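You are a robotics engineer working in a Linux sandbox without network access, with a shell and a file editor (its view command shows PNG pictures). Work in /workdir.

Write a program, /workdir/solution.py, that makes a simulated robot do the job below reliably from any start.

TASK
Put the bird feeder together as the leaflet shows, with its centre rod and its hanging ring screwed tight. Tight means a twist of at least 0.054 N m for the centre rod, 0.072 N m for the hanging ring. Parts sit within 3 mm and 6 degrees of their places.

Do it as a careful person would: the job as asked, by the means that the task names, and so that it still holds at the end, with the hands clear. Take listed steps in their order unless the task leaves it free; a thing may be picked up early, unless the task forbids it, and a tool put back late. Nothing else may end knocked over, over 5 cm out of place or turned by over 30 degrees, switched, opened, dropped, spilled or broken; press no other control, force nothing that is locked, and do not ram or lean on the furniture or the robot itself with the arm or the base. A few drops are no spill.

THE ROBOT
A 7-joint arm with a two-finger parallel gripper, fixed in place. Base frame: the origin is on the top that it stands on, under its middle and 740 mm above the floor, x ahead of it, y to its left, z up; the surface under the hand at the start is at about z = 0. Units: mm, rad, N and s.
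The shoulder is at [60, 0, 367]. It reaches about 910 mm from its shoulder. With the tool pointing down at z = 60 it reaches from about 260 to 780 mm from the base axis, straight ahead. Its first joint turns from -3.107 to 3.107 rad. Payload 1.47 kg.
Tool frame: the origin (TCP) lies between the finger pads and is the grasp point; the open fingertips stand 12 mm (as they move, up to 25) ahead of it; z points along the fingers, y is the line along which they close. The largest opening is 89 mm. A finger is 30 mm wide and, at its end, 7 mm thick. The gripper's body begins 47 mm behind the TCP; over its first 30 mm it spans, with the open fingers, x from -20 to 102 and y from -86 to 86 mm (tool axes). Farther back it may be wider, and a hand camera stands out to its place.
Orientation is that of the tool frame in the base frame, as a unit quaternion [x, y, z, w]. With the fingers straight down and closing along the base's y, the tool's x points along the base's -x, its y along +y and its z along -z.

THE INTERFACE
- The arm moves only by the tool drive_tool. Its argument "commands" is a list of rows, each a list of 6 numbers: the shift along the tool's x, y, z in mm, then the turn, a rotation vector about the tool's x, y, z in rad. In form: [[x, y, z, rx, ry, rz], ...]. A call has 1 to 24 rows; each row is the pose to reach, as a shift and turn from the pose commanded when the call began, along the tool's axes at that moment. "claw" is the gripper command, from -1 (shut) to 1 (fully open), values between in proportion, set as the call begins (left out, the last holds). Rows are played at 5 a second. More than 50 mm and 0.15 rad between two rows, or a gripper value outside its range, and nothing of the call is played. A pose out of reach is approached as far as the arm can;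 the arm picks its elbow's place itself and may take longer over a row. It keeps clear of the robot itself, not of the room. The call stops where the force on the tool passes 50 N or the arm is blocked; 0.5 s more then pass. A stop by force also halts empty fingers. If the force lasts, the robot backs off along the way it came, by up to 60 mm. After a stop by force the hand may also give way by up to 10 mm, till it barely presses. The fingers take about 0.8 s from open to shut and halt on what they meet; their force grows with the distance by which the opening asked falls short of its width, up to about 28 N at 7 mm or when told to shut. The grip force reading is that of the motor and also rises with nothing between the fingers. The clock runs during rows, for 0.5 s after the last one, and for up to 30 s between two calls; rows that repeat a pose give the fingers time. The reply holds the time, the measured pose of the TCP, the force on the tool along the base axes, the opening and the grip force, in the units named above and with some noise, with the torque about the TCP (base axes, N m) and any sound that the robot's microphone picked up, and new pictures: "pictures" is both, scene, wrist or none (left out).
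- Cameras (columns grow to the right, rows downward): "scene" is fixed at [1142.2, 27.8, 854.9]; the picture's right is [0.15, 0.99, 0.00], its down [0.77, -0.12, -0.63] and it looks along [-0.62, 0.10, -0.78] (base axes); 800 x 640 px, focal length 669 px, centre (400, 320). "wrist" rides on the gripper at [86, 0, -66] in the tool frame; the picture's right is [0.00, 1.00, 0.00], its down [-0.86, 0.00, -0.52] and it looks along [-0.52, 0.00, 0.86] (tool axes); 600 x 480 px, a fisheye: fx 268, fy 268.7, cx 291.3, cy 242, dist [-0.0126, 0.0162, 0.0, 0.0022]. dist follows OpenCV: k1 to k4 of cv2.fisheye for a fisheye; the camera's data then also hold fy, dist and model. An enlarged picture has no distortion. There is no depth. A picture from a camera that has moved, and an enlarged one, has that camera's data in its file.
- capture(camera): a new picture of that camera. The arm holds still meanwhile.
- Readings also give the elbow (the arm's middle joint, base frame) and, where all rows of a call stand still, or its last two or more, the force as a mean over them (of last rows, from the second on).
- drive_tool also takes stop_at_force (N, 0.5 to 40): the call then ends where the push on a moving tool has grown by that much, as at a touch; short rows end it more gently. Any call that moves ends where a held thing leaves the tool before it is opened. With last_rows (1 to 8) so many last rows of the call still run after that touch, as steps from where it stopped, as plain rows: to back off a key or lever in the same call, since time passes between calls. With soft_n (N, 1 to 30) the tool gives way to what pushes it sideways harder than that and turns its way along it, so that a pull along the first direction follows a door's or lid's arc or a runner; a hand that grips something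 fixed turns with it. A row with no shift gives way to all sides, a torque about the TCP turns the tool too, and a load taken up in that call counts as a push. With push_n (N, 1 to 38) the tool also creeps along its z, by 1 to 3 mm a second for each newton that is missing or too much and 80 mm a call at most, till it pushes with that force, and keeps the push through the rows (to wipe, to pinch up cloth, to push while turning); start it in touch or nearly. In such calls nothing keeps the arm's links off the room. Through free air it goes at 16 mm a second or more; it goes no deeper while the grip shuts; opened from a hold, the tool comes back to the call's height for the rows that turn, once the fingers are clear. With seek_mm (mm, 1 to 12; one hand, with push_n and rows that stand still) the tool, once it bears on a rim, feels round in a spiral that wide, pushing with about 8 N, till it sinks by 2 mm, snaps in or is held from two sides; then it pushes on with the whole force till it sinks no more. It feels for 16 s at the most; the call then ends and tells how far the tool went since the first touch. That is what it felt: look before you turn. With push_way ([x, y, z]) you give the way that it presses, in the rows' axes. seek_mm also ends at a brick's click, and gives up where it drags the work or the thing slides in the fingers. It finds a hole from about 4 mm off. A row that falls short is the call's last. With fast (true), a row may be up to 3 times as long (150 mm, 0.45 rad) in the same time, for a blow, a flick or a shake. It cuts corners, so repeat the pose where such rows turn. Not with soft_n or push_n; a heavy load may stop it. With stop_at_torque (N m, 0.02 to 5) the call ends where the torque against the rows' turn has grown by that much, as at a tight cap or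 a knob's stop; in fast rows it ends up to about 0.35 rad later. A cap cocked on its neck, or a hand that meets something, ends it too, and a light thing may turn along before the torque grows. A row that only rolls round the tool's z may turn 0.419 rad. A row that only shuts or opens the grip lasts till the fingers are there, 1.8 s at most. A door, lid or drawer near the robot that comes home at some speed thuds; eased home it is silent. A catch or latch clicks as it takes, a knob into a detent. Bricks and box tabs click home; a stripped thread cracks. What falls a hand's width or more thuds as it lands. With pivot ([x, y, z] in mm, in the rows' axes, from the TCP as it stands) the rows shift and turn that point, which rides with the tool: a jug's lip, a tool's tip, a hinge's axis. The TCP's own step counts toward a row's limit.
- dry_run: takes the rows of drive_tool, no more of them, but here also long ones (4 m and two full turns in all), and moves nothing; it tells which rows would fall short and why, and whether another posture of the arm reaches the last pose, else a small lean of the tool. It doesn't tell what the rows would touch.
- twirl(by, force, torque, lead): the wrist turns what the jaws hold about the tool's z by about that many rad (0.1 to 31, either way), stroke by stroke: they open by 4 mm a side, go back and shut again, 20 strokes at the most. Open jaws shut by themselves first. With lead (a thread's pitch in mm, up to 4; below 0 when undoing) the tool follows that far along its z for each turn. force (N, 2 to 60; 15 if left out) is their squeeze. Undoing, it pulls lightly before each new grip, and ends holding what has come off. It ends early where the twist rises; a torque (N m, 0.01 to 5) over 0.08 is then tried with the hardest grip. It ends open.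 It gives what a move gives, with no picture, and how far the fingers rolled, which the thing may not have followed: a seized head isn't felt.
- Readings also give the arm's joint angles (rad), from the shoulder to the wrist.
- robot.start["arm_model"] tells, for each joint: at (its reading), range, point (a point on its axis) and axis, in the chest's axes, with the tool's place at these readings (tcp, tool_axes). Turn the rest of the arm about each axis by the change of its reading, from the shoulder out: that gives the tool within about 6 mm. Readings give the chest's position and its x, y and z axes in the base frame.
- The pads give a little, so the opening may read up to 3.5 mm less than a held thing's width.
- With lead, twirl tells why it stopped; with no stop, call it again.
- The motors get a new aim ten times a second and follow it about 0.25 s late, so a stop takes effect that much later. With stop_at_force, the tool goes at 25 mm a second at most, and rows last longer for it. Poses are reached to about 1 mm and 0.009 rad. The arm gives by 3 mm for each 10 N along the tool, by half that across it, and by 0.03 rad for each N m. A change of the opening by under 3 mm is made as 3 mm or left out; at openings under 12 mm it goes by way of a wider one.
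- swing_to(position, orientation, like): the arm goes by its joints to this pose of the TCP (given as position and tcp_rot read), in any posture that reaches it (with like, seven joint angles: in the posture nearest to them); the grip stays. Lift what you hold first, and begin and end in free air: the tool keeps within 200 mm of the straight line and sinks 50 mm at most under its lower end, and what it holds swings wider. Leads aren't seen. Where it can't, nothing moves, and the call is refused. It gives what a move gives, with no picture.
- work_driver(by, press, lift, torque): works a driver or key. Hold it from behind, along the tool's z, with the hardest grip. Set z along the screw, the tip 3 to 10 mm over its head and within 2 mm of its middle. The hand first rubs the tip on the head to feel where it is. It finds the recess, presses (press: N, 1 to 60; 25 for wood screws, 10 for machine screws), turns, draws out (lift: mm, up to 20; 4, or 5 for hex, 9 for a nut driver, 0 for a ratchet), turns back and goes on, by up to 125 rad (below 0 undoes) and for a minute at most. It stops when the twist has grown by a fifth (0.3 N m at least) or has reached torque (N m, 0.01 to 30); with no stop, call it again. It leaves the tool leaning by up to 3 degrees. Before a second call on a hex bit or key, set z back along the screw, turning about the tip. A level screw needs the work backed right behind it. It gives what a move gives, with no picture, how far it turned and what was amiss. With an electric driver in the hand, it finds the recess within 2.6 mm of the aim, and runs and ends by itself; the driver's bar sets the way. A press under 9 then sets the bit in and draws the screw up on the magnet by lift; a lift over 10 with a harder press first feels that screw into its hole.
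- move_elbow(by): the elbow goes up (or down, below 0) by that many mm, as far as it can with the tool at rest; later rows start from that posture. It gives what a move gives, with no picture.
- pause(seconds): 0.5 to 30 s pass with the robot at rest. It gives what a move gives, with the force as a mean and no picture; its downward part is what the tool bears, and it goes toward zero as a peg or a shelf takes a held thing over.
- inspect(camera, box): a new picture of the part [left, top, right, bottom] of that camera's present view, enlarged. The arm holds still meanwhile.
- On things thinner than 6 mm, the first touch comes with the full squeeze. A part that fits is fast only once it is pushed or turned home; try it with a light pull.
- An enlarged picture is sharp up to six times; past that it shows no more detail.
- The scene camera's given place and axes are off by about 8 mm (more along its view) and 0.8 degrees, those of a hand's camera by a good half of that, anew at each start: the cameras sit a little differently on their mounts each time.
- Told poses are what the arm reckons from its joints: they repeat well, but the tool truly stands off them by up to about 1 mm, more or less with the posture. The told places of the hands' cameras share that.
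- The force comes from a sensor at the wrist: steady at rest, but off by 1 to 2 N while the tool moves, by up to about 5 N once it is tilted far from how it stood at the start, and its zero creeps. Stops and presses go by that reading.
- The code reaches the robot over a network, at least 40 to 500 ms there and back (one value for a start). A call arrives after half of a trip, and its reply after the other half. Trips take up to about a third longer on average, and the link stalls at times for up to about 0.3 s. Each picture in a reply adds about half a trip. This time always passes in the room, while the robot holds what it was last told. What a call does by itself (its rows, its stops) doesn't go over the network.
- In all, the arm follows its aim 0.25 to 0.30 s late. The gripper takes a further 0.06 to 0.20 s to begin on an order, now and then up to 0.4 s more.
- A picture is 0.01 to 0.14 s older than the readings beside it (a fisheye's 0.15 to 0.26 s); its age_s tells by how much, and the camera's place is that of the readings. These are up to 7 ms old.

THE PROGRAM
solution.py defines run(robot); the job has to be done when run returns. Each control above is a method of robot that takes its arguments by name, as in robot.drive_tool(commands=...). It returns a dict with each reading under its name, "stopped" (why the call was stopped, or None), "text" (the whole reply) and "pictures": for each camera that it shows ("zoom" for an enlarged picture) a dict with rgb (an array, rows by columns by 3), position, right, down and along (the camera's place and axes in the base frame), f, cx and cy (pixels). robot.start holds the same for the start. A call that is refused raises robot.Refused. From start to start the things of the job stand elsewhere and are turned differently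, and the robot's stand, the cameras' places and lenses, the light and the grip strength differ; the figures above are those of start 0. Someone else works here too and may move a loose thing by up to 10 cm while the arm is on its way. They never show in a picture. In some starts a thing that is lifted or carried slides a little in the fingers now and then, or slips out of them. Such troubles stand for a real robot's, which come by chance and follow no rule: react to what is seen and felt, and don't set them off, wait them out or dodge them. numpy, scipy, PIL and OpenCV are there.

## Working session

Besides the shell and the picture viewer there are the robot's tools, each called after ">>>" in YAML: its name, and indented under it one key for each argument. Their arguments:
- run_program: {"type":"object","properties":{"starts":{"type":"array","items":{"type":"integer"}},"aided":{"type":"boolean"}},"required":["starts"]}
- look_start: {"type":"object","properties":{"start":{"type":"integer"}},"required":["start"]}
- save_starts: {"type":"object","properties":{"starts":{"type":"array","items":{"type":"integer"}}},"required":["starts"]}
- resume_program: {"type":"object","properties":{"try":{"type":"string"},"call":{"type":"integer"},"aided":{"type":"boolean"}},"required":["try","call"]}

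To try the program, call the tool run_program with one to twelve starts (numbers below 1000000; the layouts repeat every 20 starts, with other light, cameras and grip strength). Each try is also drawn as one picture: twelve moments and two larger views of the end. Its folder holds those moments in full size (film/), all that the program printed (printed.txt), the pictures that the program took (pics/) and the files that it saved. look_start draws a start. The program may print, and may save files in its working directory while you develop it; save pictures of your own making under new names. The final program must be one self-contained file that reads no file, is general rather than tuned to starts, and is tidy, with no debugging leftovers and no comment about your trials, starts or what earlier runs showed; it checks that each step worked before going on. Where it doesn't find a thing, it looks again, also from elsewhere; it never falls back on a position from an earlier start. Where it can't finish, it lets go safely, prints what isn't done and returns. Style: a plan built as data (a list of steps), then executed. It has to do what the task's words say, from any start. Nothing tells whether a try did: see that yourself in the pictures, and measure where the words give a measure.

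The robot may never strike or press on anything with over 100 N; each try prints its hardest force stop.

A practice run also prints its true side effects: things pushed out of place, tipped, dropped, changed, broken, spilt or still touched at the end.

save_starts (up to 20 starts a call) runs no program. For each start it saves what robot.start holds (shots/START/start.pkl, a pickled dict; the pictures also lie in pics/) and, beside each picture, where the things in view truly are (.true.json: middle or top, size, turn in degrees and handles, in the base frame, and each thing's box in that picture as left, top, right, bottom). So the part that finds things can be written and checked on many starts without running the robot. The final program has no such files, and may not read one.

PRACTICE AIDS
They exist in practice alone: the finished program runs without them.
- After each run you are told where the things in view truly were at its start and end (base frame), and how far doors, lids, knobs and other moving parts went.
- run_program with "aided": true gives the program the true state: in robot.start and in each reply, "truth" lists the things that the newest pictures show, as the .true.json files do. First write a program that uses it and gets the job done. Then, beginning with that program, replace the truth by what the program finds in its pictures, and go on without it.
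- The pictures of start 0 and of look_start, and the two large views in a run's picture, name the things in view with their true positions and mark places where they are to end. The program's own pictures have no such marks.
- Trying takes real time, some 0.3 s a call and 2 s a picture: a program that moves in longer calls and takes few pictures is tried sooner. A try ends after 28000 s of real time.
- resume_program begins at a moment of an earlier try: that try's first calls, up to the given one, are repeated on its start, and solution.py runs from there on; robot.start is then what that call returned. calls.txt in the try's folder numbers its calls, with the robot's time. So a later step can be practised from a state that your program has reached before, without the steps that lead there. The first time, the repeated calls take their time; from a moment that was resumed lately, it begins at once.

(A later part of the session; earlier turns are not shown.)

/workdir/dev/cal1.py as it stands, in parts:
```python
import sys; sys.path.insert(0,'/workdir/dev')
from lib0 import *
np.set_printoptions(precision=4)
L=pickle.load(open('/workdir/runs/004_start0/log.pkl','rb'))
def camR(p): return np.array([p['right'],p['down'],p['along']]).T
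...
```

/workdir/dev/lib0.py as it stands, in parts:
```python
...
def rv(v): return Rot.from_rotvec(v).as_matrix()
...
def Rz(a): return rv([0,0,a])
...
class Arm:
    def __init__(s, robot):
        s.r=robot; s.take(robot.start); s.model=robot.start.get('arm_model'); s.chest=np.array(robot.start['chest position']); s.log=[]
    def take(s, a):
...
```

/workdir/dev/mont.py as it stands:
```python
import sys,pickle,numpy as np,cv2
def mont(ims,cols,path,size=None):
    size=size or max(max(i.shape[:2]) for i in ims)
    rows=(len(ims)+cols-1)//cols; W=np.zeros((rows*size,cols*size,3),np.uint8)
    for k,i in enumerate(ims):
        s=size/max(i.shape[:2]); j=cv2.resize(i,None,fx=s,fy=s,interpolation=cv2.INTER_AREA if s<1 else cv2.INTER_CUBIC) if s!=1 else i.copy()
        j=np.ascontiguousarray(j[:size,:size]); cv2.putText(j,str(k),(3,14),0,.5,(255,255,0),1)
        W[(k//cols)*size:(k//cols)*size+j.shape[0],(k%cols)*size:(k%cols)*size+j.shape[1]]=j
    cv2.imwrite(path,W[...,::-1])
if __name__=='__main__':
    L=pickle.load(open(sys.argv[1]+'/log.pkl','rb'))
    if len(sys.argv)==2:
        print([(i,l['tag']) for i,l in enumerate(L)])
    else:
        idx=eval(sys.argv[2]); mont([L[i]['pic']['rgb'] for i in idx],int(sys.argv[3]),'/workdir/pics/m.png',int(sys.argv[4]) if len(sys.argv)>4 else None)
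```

View /workdir/pics/m.png

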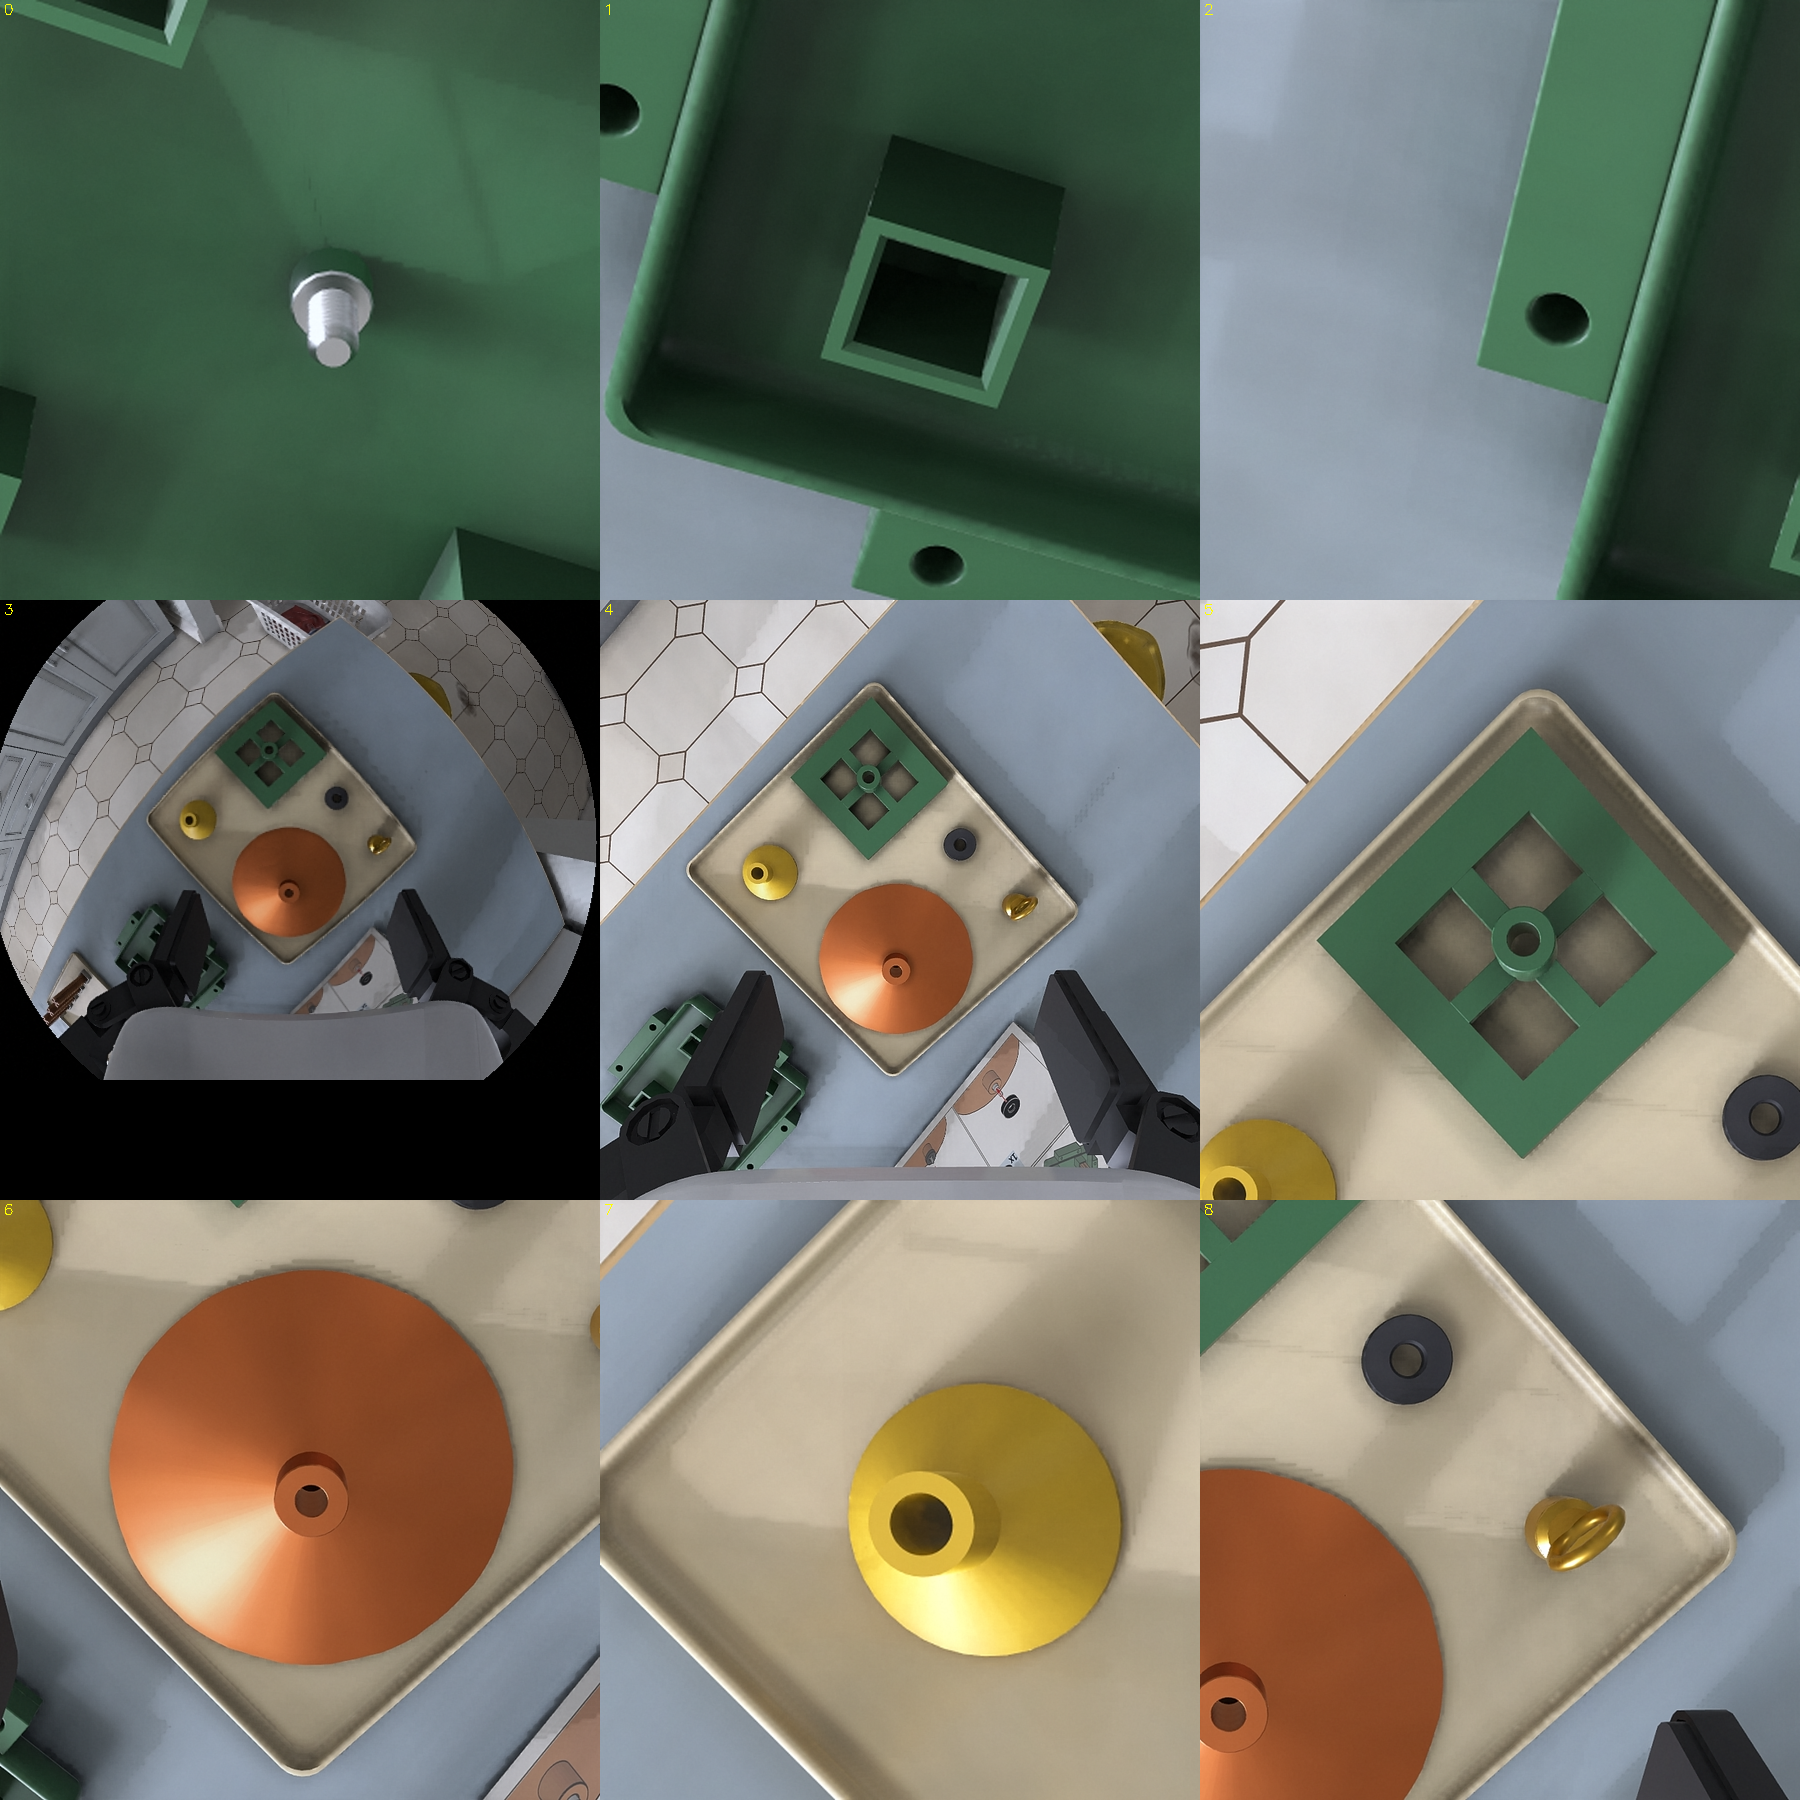

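```bash
cd /workdir; python3 dev/mont.py runs/005_start0 "[34,40,44,35,41,45,46,47,48,23,28,33]" 4 480
```

```text
(no output)
```

View /workdir/pics/m.png

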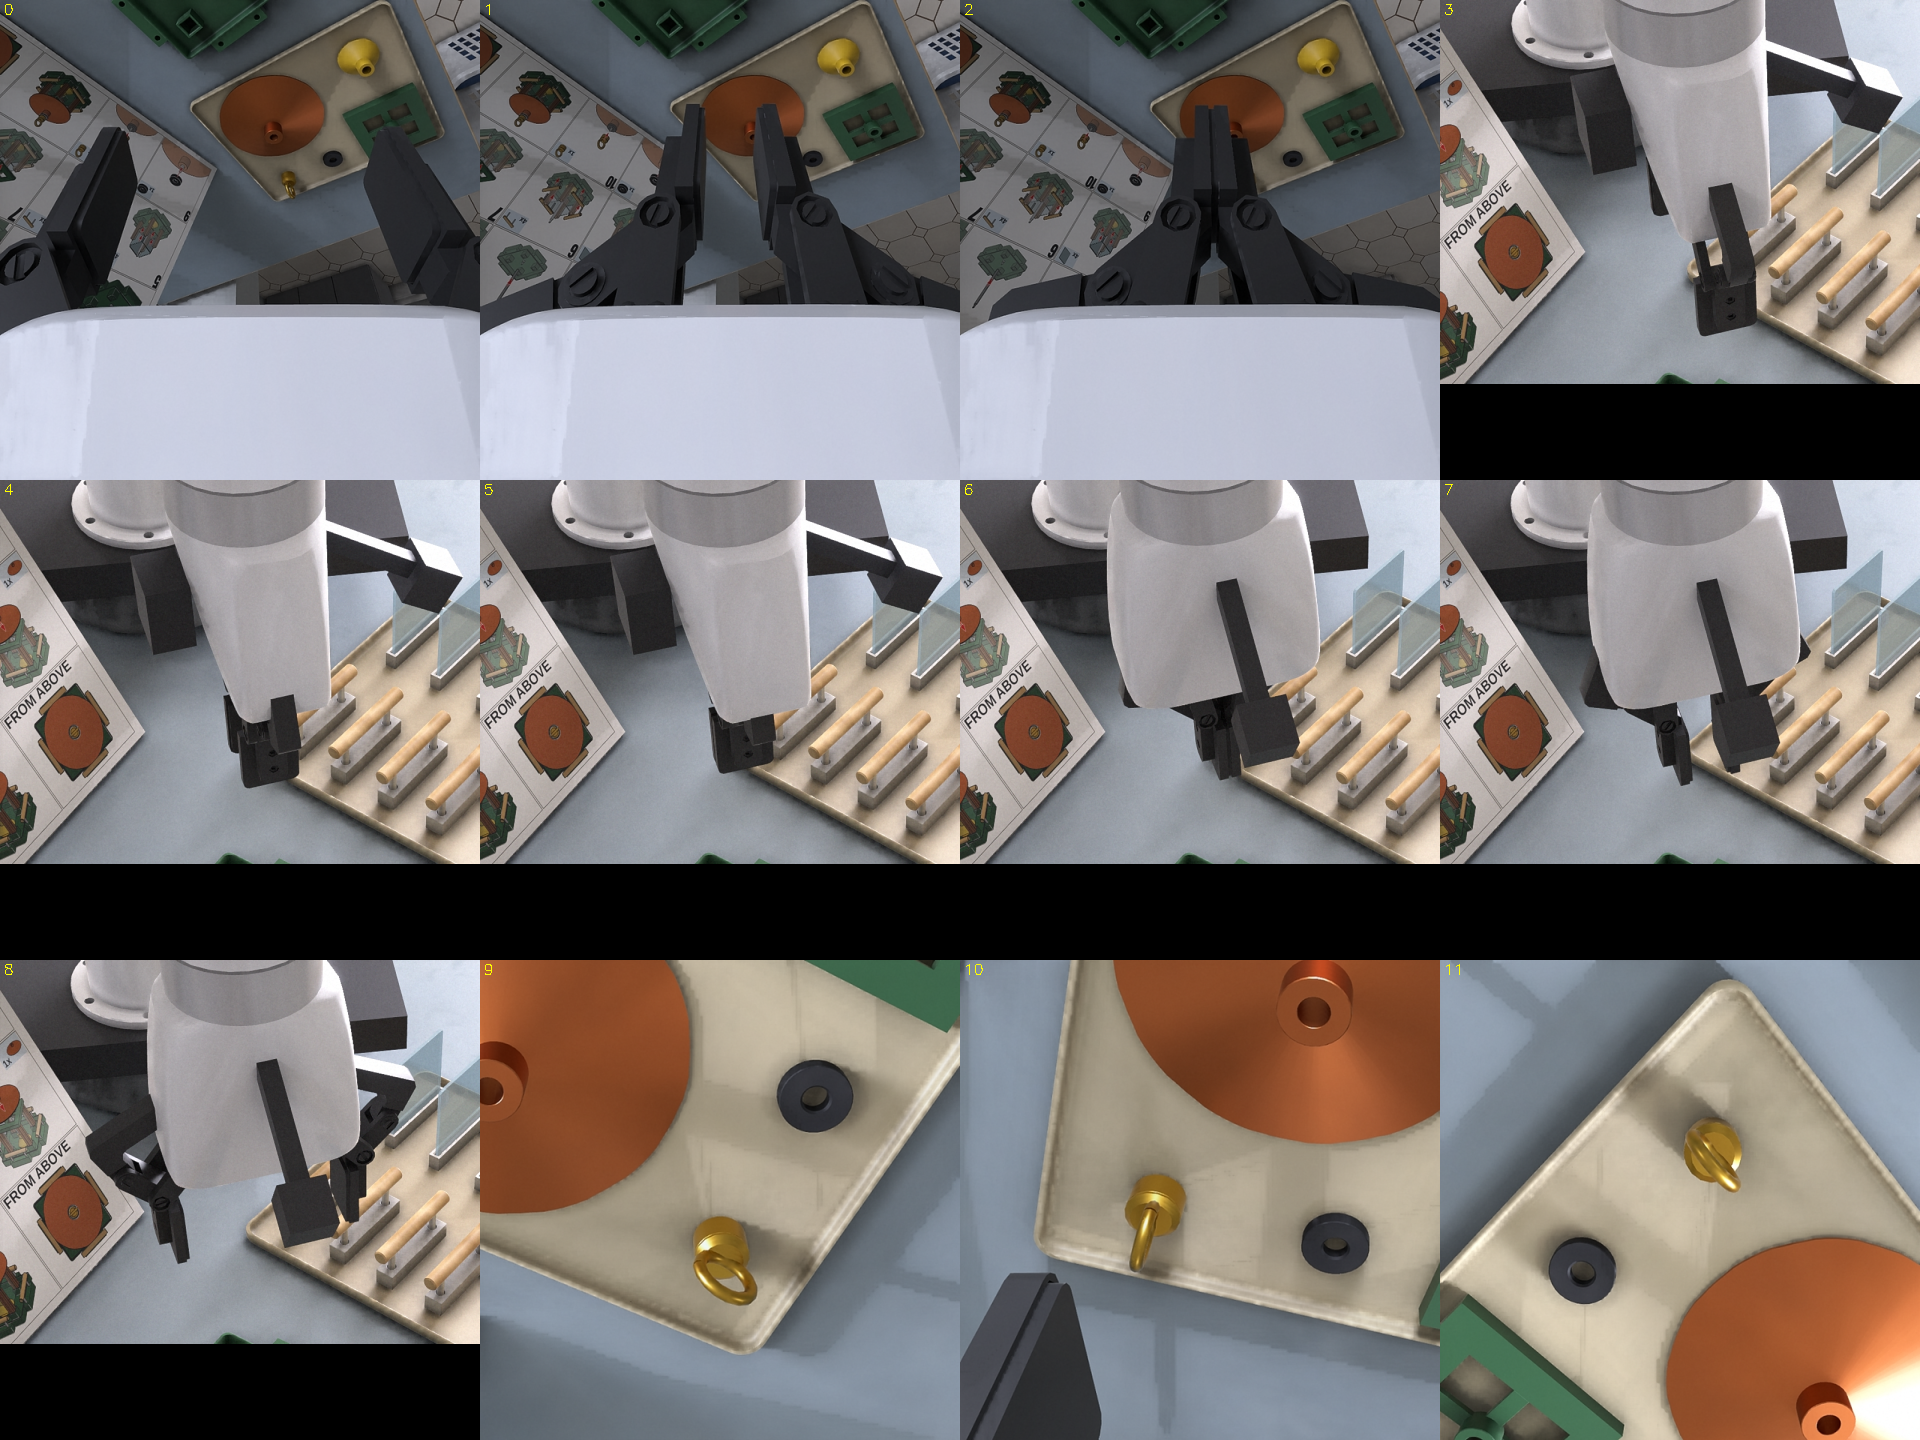

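```bash
cd /workdir
cat > dev/meas.py <<'EOF'
import sys; sys.path.insert(0,'/workdir/dev')
from lib0 import *
from mont import mont
from scipy.spatial import ConvexHull
M0=np.array([[0,1,0],[-.8557,0,-.5175],[-.5175,0,.8557]]).T; m0=np.array([86,0,-66.])
def camR(p):
    u,_,v=np.linalg.svd(np.array([p['right'],p['down'],p['along']]).T); return u@v
class Cam:
    def __init__(s,l,cal=np.zeros(6)):
        s.l=l; p=l['pic']; s.f=p['f']; s.c0=np.array([p['cx'],p['cy']]); s.rgb=p['rgb']; s.img=cv2.GaussianBlur(np.sqrt(s.rgb.astype('f')+4)*16,(0,0),.8); s.set(cal)
    def set(s,cal):
        T=camR(s.l['pic'])@M0.T; s.R=T@rv(cal[:3])@M0; s.c=s.l['pic']['position']+T@cal[3:6]-W0
    def proj(s,P):
        v=(P-s.c)@s.R; return s.c0+s.f*v[...,:2]/v[...,2:]
    def ray(s,u):
        d=s.R@np.r_[(np.array(u)-s.c0)/s.f,1]; return d/np.linalg.norm(d)
    def at(s,u,z): d=s.ray(u); return s.c+d*(z-s.c[2])/d[2]
W0=np.array([1.2,-1.2,0])
def hull(V):
    e=np.unique(ConvexHull(V).equations.round(6),axis=0); return e
def basis(a):
    a=np.array(a,float); a/=np.linalg.norm(a); u=np.cross(a,[0,1,0] if abs(a[1])<.9 else [1,0,0]); u/=np.linalg.norm(u); return u,np.cross(a,u),a
class Sh:
    def __init__(s): s.sol=[]; s.seg=[]; s.cir=[]; s.side=[]
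    def box(s,lo,hi,R=np.eye(3),edges=True):
        V=np.array([[x,y,z] for x in(lo[0],hi[0]) for y in(lo[1],hi[1]) for z in(lo[2],hi[2])],float)@R.T; s.sol.append(V)
        if edges: s.seg+=[(V[i],V[i|b]) for i in range(8) for b in(1,2,4) if not i&b]
    def rect(s,lo,hi,z,R=np.eye(3)):
        V=np.array([[lo[0],lo[1],z],[hi[0],lo[1],z],[hi[0],hi[1],z],[lo[0],hi[1],z]],float)@R.T; s.seg+=[(V[i],V[(i+1)%4]) for i in range(4)]
    def circle(s,c,r,ax=(0,0,1)): s.cir.append((np.array(c,float),r,ax))
    def cyl(s,a,b,r,r1=None,ends=(1,1)):
        a=np.array(a,float);b=np.array(b,float); r1=r if r1 is None else r1; u,v,w=basis(b-a); t=np.arange(24)*np.pi/12; C=np.outer(np.cos(t),u)+np.outer(np.sin(t),v)
        s.sol.append(np.r_[a+r*C,b+r1*C]); s.side.append((a,b,r,r1))
        if ends[0]: s.circle(a,r,w)
        if ends[1]: s.circle(b,r1,w)
    def samples(s,c,n=12):
        P=[];T=[]; k=(np.arange(n)+.5)/n*.9+.05; segs=list(s.seg)
        for a,b,r,r1 in s.side:
            u,v,w=basis(b-a); d=c-a; h=d@w; rad=d-h*w; D=np.linalg.norm(rad); e=rad/D; g=np.cross(w,e); cs=np.clip((r+(r1-r)*h/np.linalg.norm(b-a))/D,-1,1); sn=np.sqrt(1-cs*cs)
            for sg in(-1,1): m=cs*e+sg*sn*g; segs.append((a+r*m,b+r1*m) if sn>0 else (a+1e4,b+1e4))
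        for a,b in segs: P.append(a+np.outer(k,b-a)); T.append(np.tile((b-a)/np.linalg.norm(b-a),(n,1)))
        for cc,r,ax in s.cir:
            u,v,w=basis(ax); t=np.arange(2*n)*np.pi/n; P.append(cc+r*(np.outer(np.cos(t),u)+np.outer(np.sin(t),v))); T.append(np.outer(-np.sin(t),u)+np.outer(np.cos(t),v))
        return np.vstack(P),np.vstack(T)
    def visible(s,P,c):
        ok=np.ones(len(P),bool); D=c-P
        for V in s.sol:
            E=hull(V); a=P@E[:,:3].T+E[:,3]+.15; b=D@E[:,:3].T
            with np.errstate(all='ignore'): t=-a/b
            lo=np.maximum(np.where(b<0,t,-9).max(1),0); hi=np.minimum(np.where(b>0,t,9).min(1),1); ok&=~(lo<hi)
        return ok
def edge(cam,U,N,w):
    t=np.arange(-w-1,w+1.01,.5); Tn=np.c_[-N[:,1],N[:,0]]; pr=0
    for o in(-1.5,0,1.5):
        G=(U+o*Tn)[:,None]+t[None,:,None]*N[:,None]; pr=pr+cv2.remap(cam.img,G[...,0].astype('f'),G[...,1].astype('f'),1)/3
    g=np.linalg.norm(pr[:,2:]-pr[:,:-2],axis=2); t=t[1:-1]
    pk=(g[:,1:-1]>=g[:,2:])&(g[:,1:-1]>=g[:,:-2]); sc=np.where(pk,np.sqrt(g[:,1:-1])*np.exp(-.5*(t[1:-1]/w*1.3)**2),0); k=sc.argmax(1)+1; i=np.arange(len(U))
    a,b,c=g[i,k-1],g[i,k],g[i,k+1]; off=t[k]+.5*.5*(a-c)/np.minimum(a-2*b+c,-1e-6); return off,np.where(sc.max(1)>0,b,0)
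def fit(build,x0,cams,free=None,wins=(2.5,1.5,1,.7,.5),calfree=False,cal=None,out=True,crop=True):
    names=list(x0); free=free or names; x=dict(x0); cal=np.zeros(6) if cal is None else cal.copy()
    def pts(x,cam):
        sh,R,t=build(x); c=(cam.c-t)@R; P,T=sh.samples(c); return sh,P,T,c,R,t
    for w in wins:
        obs=[]
        for cam in cams:
            sh,P,T,c,R,t=pts(x,cam); ok=sh.visible(P,c); Pw=P@R.T+t; U=cam.proj(Pw); Tn=cam.proj(Pw+T@R.T*.1)-U; Tn/=np.linalg.norm(Tn,axis=1,keepdims=True)+1e-9; N=np.c_[-Tn[:,1],Tn[:,0]]
            ok&=(U.min(1)>5)&(U[:,0]<cam.rgb.shape[1]-5)&(U[:,1]<cam.rgb.shape[0]-5); i=np.where(ok)[0]; sc=cam.f/np.median((Pw[i]-cam.c)@cam.R[:,2])
            off,g=edge(cam,U[i],N[i],max(1.5,w*sc)); k=g>2.5; obs.append((i[k],U[i][k]+off[k,None]*N[i][k],N[i][k],np.minimum(g[k]/8,1),sc))
        def res(v):
            y=dict(x); y.update(zip(free,v)); o=[]
            for cam,(i,E,N,g,sc) in zip(cams,obs):
                if calfree: cam.set(v[-6:])
                sh,P,T,c,R,t=pts(y,cam); o.append(g*((cam.proj(P[i]@R.T+t)-E)*N).sum(1)/sc)
            return np.r_[np.concatenate(o),1e-2*(v[:len(free)]-[x0[k] for k in free])]
        o=least_squares(res,np.r_[[x[k] for k in free],cal if calfree else []],loss='cauchy',f_scale=w/3,max_nfev=8,x_scale='jac'); x.update(zip(free,o.x))
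        if calfree:
            cal=o.x[-6:]
            for cam in cams: cam.set(cal)
    print({k:round(float(v),2) for k,v in x.items()},'med res mm',np.median(abs(o.fun)).round(3), cal.round(4).tolist() if calfree else '')
    if out: draw(build,x,cams,crop)
    return x,cal
def draw(build,x,cams,crop=True,size=600,cols=3):
    vis=[]
    for cam in cams[:6]:
        sh,R,t=build(x); c=(cam.c-t)@R; P,T=sh.samples(c,20); U=cam.proj(P[sh.visible(P,c)]@R.T+t); U=U[(abs(U)<2000).all(1)]
        lo=np.maximum(U.min(0)-15,0).astype(int); hi=np.minimum(U.max(0)+15,cam.rgb.shape[1::-1]).astype(int); im=cam.rgb[lo[1]:hi[1],lo[0]:hi[0]]; k=size/max(im.shape[:2])
        im=cv2.resize(im,None,fx=k,fy=k,interpolation=cv2.INTER_CUBIC)
        for u in (U-lo+.5)*k-.5: cv2.circle(im,tuple((u*16).astype(int).tolist()),12,(255,0,255),-1,16,4)
        vis.append(im)
    mont(vis,min(cols,len(vis)),'/workdir/pics/m.png',size)
L4=pickle.load(open('/workdir/runs/004_start0/log.pkl','rb')); L5=pickle.load(open('/workdir/runs/005_start0/log.pkl','rb'))
def pose(x): return Rz(np.radians(x.get('yaw',0))),np.array([x['x'],x['y'],x.get('z',0)])
EOF
cat > dev/m1.py <<'EOF'
from meas import *
def base(x):
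    s=Sh()
    for k in range(4):
        R=Rz(k*np.pi/2); a=x['sock']; o=x['so']
        s.box([x['tub']-1,-x['ll'],0],[x['lo'],x['ll'],x['lz']],R); s.box([x['tub']-3,-x['tub']+4,0],[x['tub'],x['tub']-4,25],R,False)
        for g in(-1,1): s.circle(R@[x['ha'],g*x['hb'],x['lz']],x['hr'])
        s.box([a-o,a-o,x['fl']],[a+o,a+o,x['sz']],R); o=x['si']; s.rect([a-o,a-o],[a+o,a+o],x['sz'],R)
    s.circle([0,0,x['st']],x['sr'])
    return (s,*pose(x))
cal=np.array([-0.0047,0.003,-0.0062,2.9,-4.8,-5.7])
cams=[Cam(L5[i],cal) for i in(0,1,5,6,7,11,12,3,4,9,10,2,8)]+[Cam(L4[i],cal) for i in(2,4,8)]
x=dict(x=502.9,y=41.8,yaw=139.1,z=0,tub=75,ll=38,lo=91,lz=21,ha=82.5,hb=27.8,hr=3.4,sock=39,so=11.5,si=9.5,sz=22,fl=4,st=22,sr=2)
x,cal=fit(base,x,cams,[k for k in x if k not in('tub','z')],calfree=True,cal=cal,wins=(2.5,2,1.5,1,.7,.5))
pickle.dump(cal,open('/workdir/dev/cal0.pkl','wb'))
draw(base,x,[cams[i] for i in(1,7,8,9,11,12)])
EOF
cd dev; time python3 m1.py
```

```text
{'x': 503.02, 'y': 41.76, 'yaw': 139.05, 'z': 0.0, 'tub': 75.0, 'll': 37.81, 'lo': 90.59, 'lz': 22.04, 'ha': 82.85, 'hb': 27.93, 'hr': 3.31, 'sock': 39.94, 'so': 11.22, 'si': 8.12, 'sz': 25.36, 'fl': 8.13, 'st': 24.11, 'sr': 1.94} med res mm 0.176 [-0.007, 0.0015, -0.0038, 3.9838, -5.0173, -6.9011]
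real	0m46.661s
user	0m48.704s
sys	0m0.543s
```

View /workdir/pics/m.png

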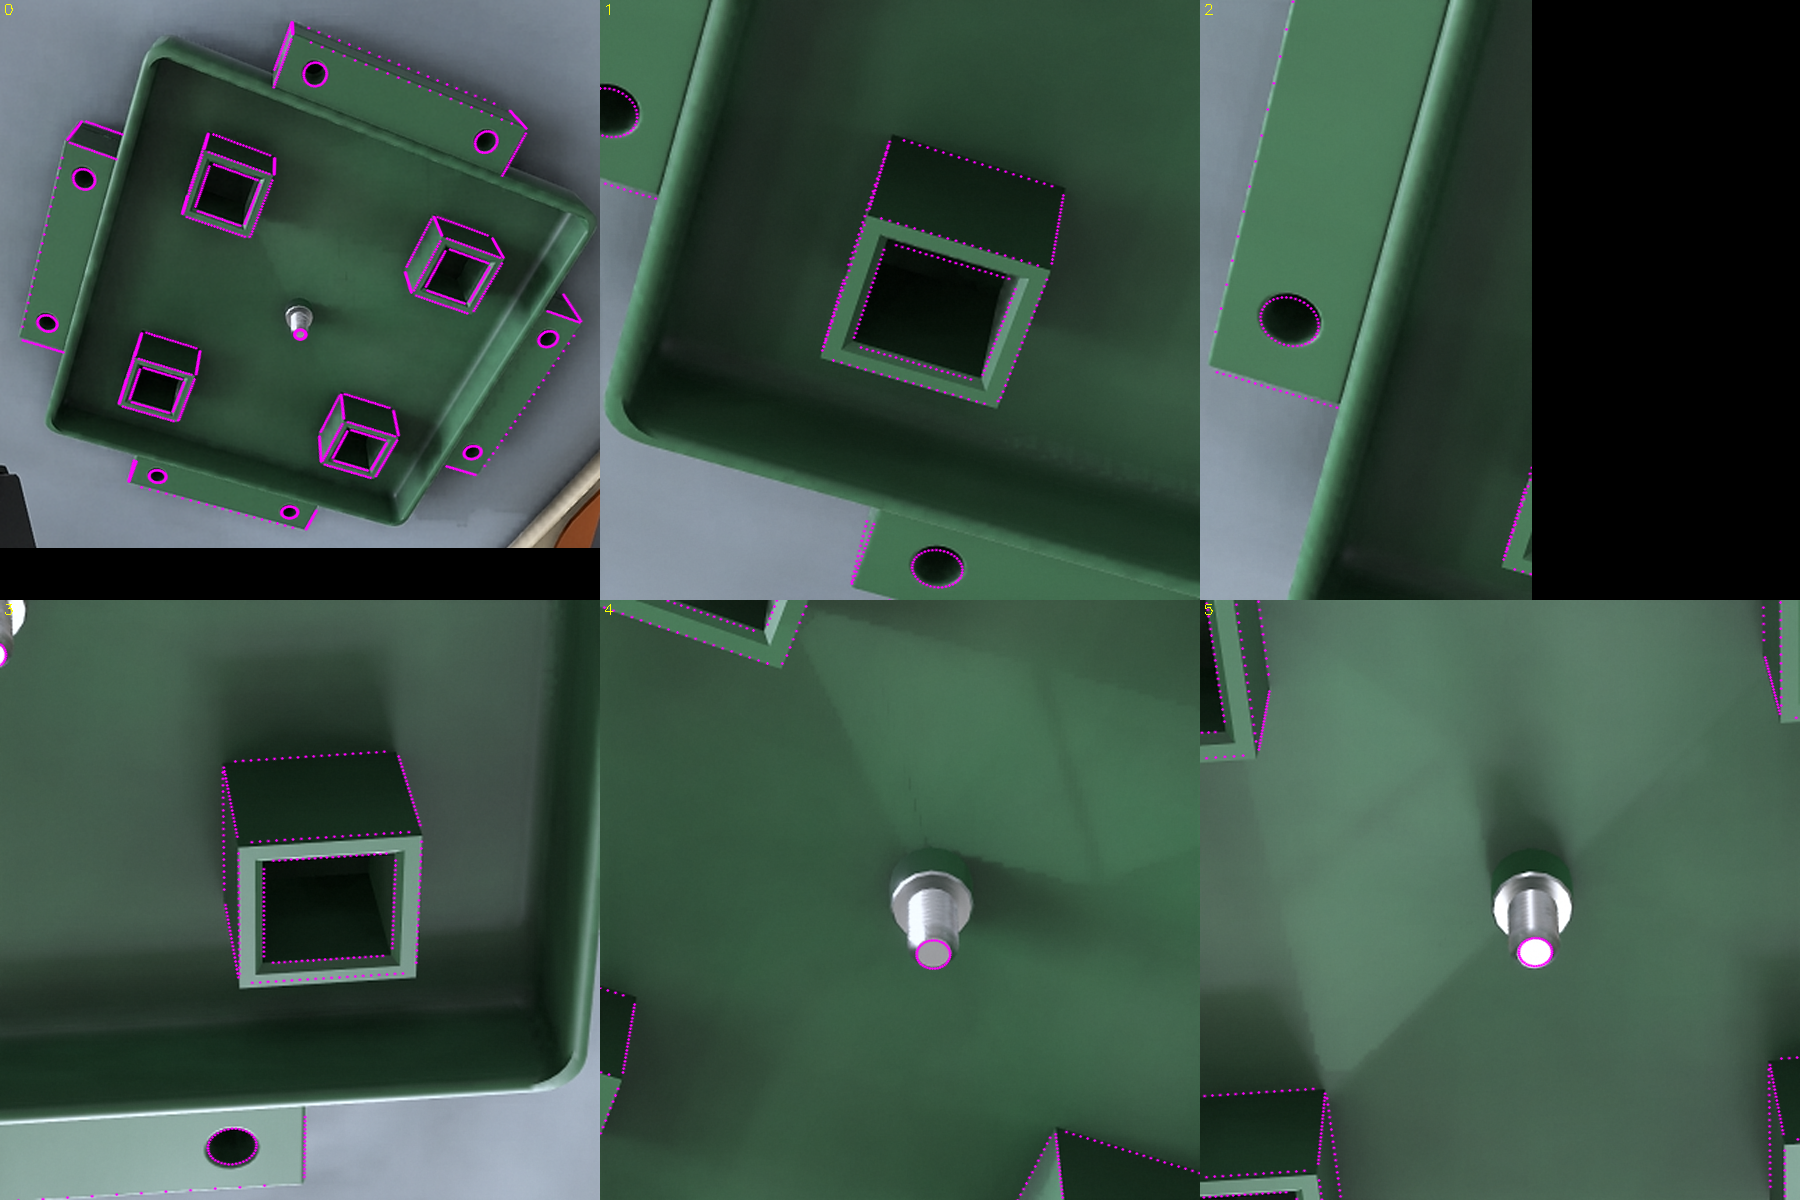

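```bash
cd /workdir/dev
cat > m2.py <<'EOF'
from meas import *
cal=pickle.load(open('cal0.pkl','rb'))
cams=[Cam(L4[i],cal) for i in(10,15,11,12,13,14,16,17,18,19,21,22,23,24)]
# tray frame: origin at first post, x along row
def tray(x):
    s=Sh()
    for k in range(4):
        u=k*x['pp']; o=x['ph']; s.box([u-o,-o,4],[u+o,o,x['phz']]); o=8; s.box([u-o,-o,4],[u+o,o,104])
        v=x['v0']+k*x['vp']; u=x['pu']
        s.box([u-x['hl'],v-x['hw'],4],[u+x['hl'],v+x['hw'],x['hz']]); s.cyl([u-44,v,x['bz']],[u+44,v,x['bz']],6)
        for g in(-1,1): s.cyl([u+g*28,v,10],[u+g*28,v,36],x['pr'],ends=(0,0))
        u=x['gu']; v=x['gv0']+k*x['vp']; s.box([u-x['gl'],v-x['gw'],4],[u+x['gl'],v+x['gw'],x['gz']]); s.box([u-x['pw'],v-1.5,4],[u+x['pw'],v+1.5,84])
    s.cyl([x['ru'],x['rv'],4],[x['ru'],x['rv'],x['rhz']],x['rhr']); s.cyl([x['ru'],x['rv'],4],[x['ru'],x['rv'],x['rz']],x['rr']);s.cyl([x['ru'],x['rv'],x['rz']],[x['ru'],x['rv'],x['rt']],x['rtr'])
    return (s,*pose(x))
x=dict(x=431,y=255.2,yaw=135,pp=48,ph=11,phz=16,v0=73.6,vp=47.1,pu=29.7,hl=37,hw=8,hz=20,bz=40,pr=2.5,gu=167.6,gv0=74.3,gl=39,gw=5,gz=16,pw=35.5,ru=189,rv=0,rhz=30,rhr=8.5,rz=150,rr=5,rt=160,rtr=3)
# rod top by triangulation
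def tri(obs):
    A=0;b=0
    for c,u in obs: d=c.ray(u); P=np.eye(3)-np.outer(d,d); A=A+P; b=b+P@c.c
    return np.linalg.solve(A,b)
P=tri([(Cam(L4[14],cal),(268,303)),(Cam(L4[16],cal),(461,28))]); R,t=pose(x); print('rod top',P,(P-t)@R)
q=(P-t)@R; x.update(ru=q[0],rv=q[1],rt=q[2],rz=q[2]-10)
x,_=fit(tray,x,cams[2:],wins=(3,2,1.5,1,.7),out=False)
draw(tray,x,[cams[i] for i in(2,3,5,6,7,8)])
EOF
time python3 m2.py
```

```text
rod top [294.56 392.08 160.79] [193.26  -0.31 160.79]
{'x': 431.45, 'y': 254.64, 'yaw': 134.99, 'pp': 48.13, 'ph': 9.23, 'phz': 13.3, 'v0': 73.47, 'vp': 47.04, 'pu': 29.83, 'hl': 37.87, 'hw': 7.76, 'hz': 18.08, 'bz': 40.78, 'pr': 3.57, 'gu': 167.61, 'gv0': 73.71, 'gl': 39.01, 'gw': 5.07, 'gz': 18.44, 'pw': 35.64, 'ru': 194.45, 'rv': 0.04, 'rhz': 28.94, 'rhr': 8.75, 'rz': 150.27, 'rr': 4.94, 'rt': 162.92, 'rtr': 2.94} med res mm 0.229 
real	1m57.879s
user	1m59.160s
sys	0m0.407s
```

View /workdir/pics/m.png

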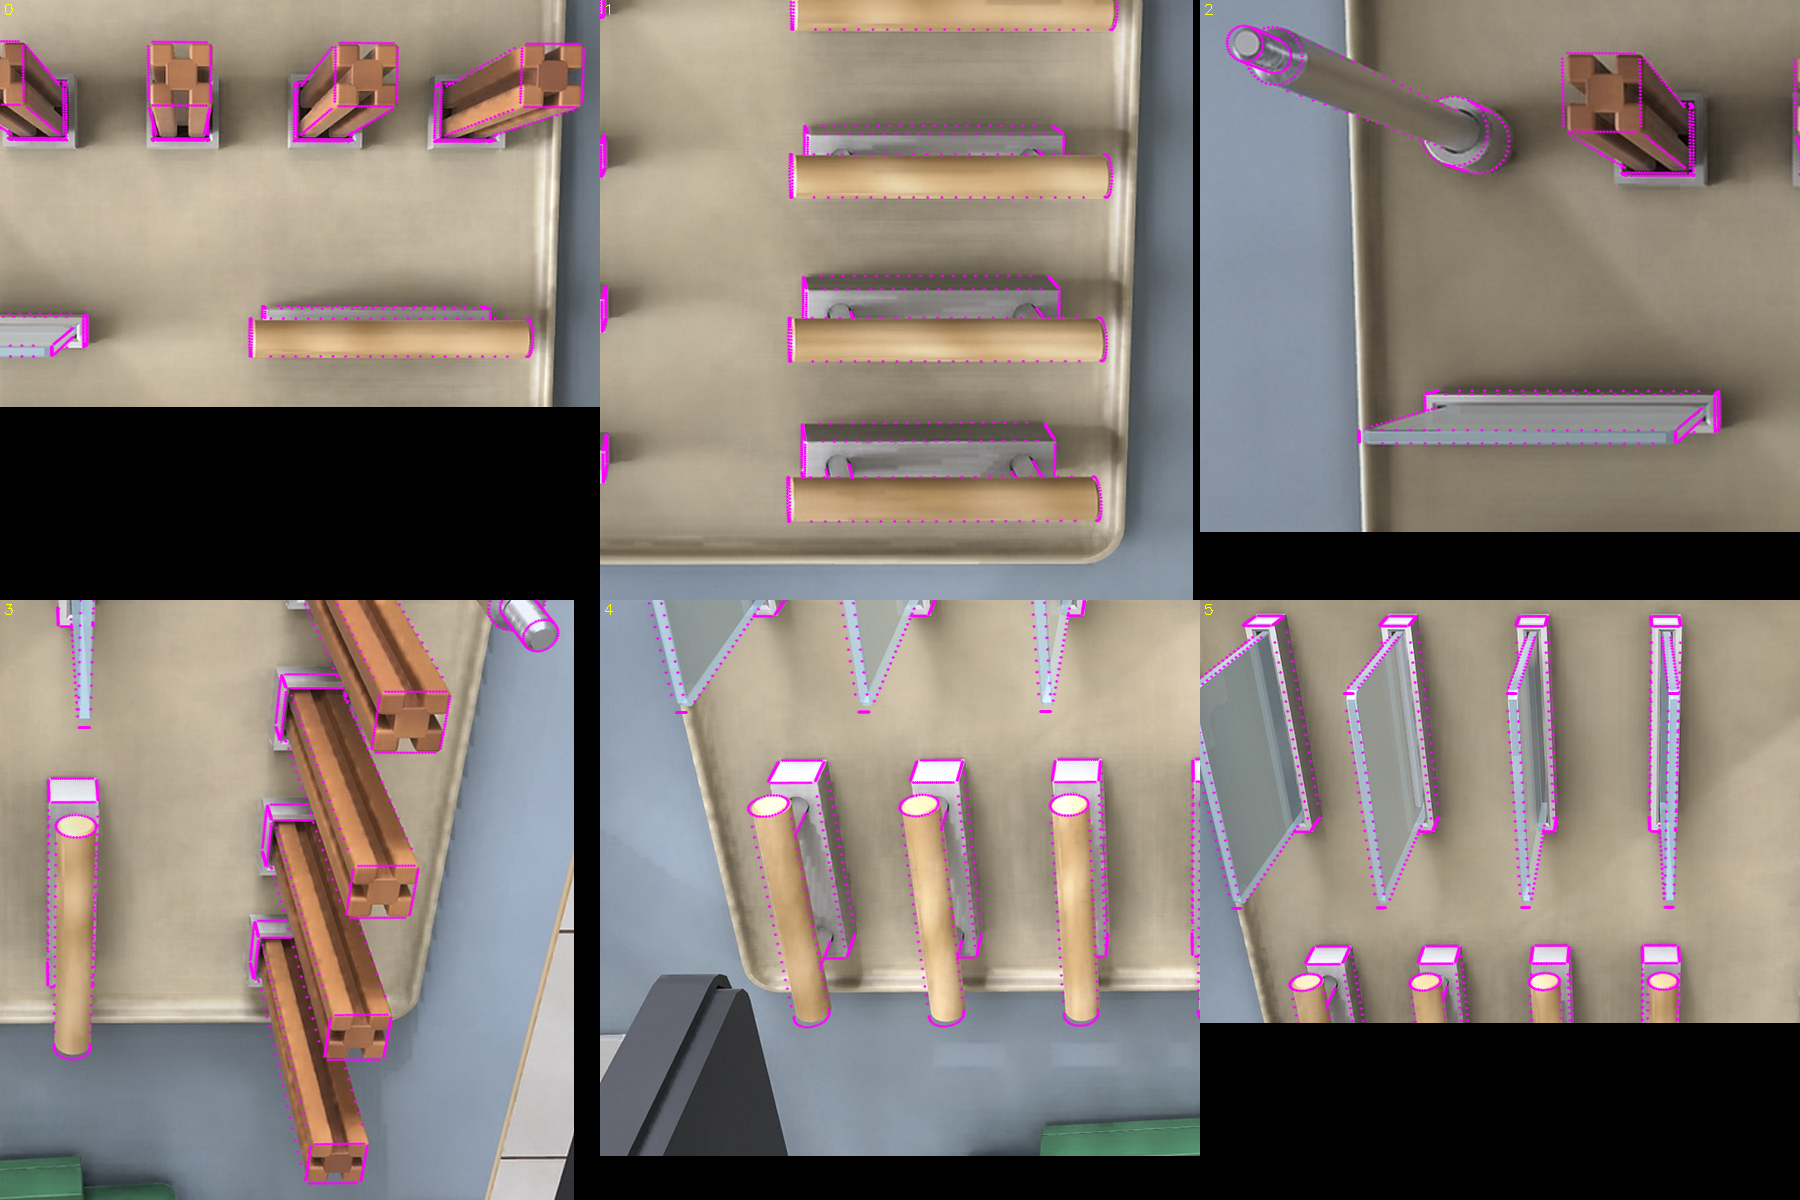

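```bash
cd /workdir/dev
cat > m3.py <<'EOF'
from meas import *
cal=pickle.load(open('cal0.pkl','rb'))
C=lambda *i:[Cam(L5[k],cal) for k in i]
def frame(x):
    s=Sh(); h=x['h']; s.box([-h,-h,4],[h,h,x['pz']]); s.cyl([0,0,x['pz']],[0,0,x['hz']],x['hr'],ends=(0,1)); s.circle([0,0,x['hz']],x['br'])
    for k in range(4): s.rect([x['w0']]*2,[x['w1']]*2,x['pz'],Rz(k*np.pi/2))
    return (s,*pose(x))
def roof(x):
    s=Sh(); s.cyl([0,0,x['z0']],[0,0,x['z1']],x['R'],x['hr']); s.cyl([0,0,x['z1']],[0,0,x['hz']],x['hr'],ends=(0,1)); s.circle([0,0,x['hz']],x['br'])
    return (s,*pose(x))
def washer(x):
    s=Sh(); s.cyl([0,0,4],[0,0,x['hz']],x['R']); s.circle([0,0,x['hz']],x['br'])
    return (s,*pose(x))
def ring(x):
    s=Sh(); s.cyl([0,0,4],[0,0,x['hz']],x['R']); s.circle([0,0,x['cz']],x['ro'],(0,1,0)); s.circle([0,0,x['cz']],x['ri'],(0,1,0))
    return (s,*pose(x))
ims=[]
def keep(): ims.append(cv2.imread('/workdir/pics/m.png'))
import meas
def go(b,x,c,**k):
    x,_=fit(b,x,c,out=False,**k); draw(b,x,c,size=400,cols=4); keep(); return x
go(frame,dict(x=815,y=-130,yaw=133,h=52.5,pz=15,hz=27,hr=10,br=5.5,w0=5,w1=32),C(15,20,25,30),wins=(3,2,1.5,1,.7))
go(roof,dict(x=640,y=-154,z0=5,z1=32,R=78,hr=13,hz=44,br=5.5),C(16,21,26,31),wins=(3,2,1.5,1,.7))
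go(roof,dict(x=729,y=-30,z0=5,z1=26,R=27,hr=9,hz=38,br=5.5),C(17,22,27,32),wins=(3,2,1.5,1,.7))
c=C(18,23,28,33); w=c[0].at((207,158),10); g=c[0].at((358,331),8); print(w,g)
go(washer,dict(x=w[0],y=w[1],R=15,hz=10,br=5.5),c,wins=(3,2,1.5,1,.7))
def tri(obs):
    A=0;b=0
    for c,u in obs: d=c.ray(u); P=np.eye(3)-np.outer(d,d); A=A+P; b=b+P@c.c
    return np.linalg.solve(A,b)
P=tri([(c[0],(387,337)),(c[1],(245*1.25,322*1.25)),(c[2],(183*1.25,279*1.25))]); print(P)
go(ring,dict(x=P[0],y=P[1],yaw=133,R=12,hz=20,cz=P[2],ro=15,ri=10),c,wins=(3,2,1.5,1,.7))
cv2.imwrite('/workdir/pics/m.png',np.vstack(ims))
EOF
time python3 m3.py
```

```text
{'x': 815.53, 'y': -130.25, 'yaw': 132.84, 'h': 52.2, 'pz': 15.72, 'hz': 27.5, 'hr': 10.76, 'br': 5.57, 'w0': 4.94, 'w1': 32.69} med res mm 0.205 
{'x': 640.26, 'y': -154.25, 'z0': 6.45, 'z1': 25.88, 'R': 77.67, 'hr': 12.78, 'hz': 44.04, 'br': 5.64} med res mm 0.212 
{'x': 729.49, 'y': -30.28, 'z0': 6.78, 'z1': 24.91, 'R': 26.94, 'hr': 9.53, 'hz': 38.76, 'br': 5.59} med res mm 0.163 
[ 756.3  -217.42   10.  ] [ 695.23 -272.51    8.  ]
{'x': 755.97, 'y': -216.75, 'R': 15.36, 'hz': 11.14, 'br': 5.55} med res mm 0.202 
[ 696.04 -273.02   34.71]
{'x': 696.04, 'y': -272.75, 'yaw': 135.64, 'R': 11.65, 'hz': 18.26, 'cz': 34.05, 'ro': 14.91, 'ri': 10.59} med res mm 0.209 
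real	0m5.912s
user	0m6.690s
sys	0m0.298s
```

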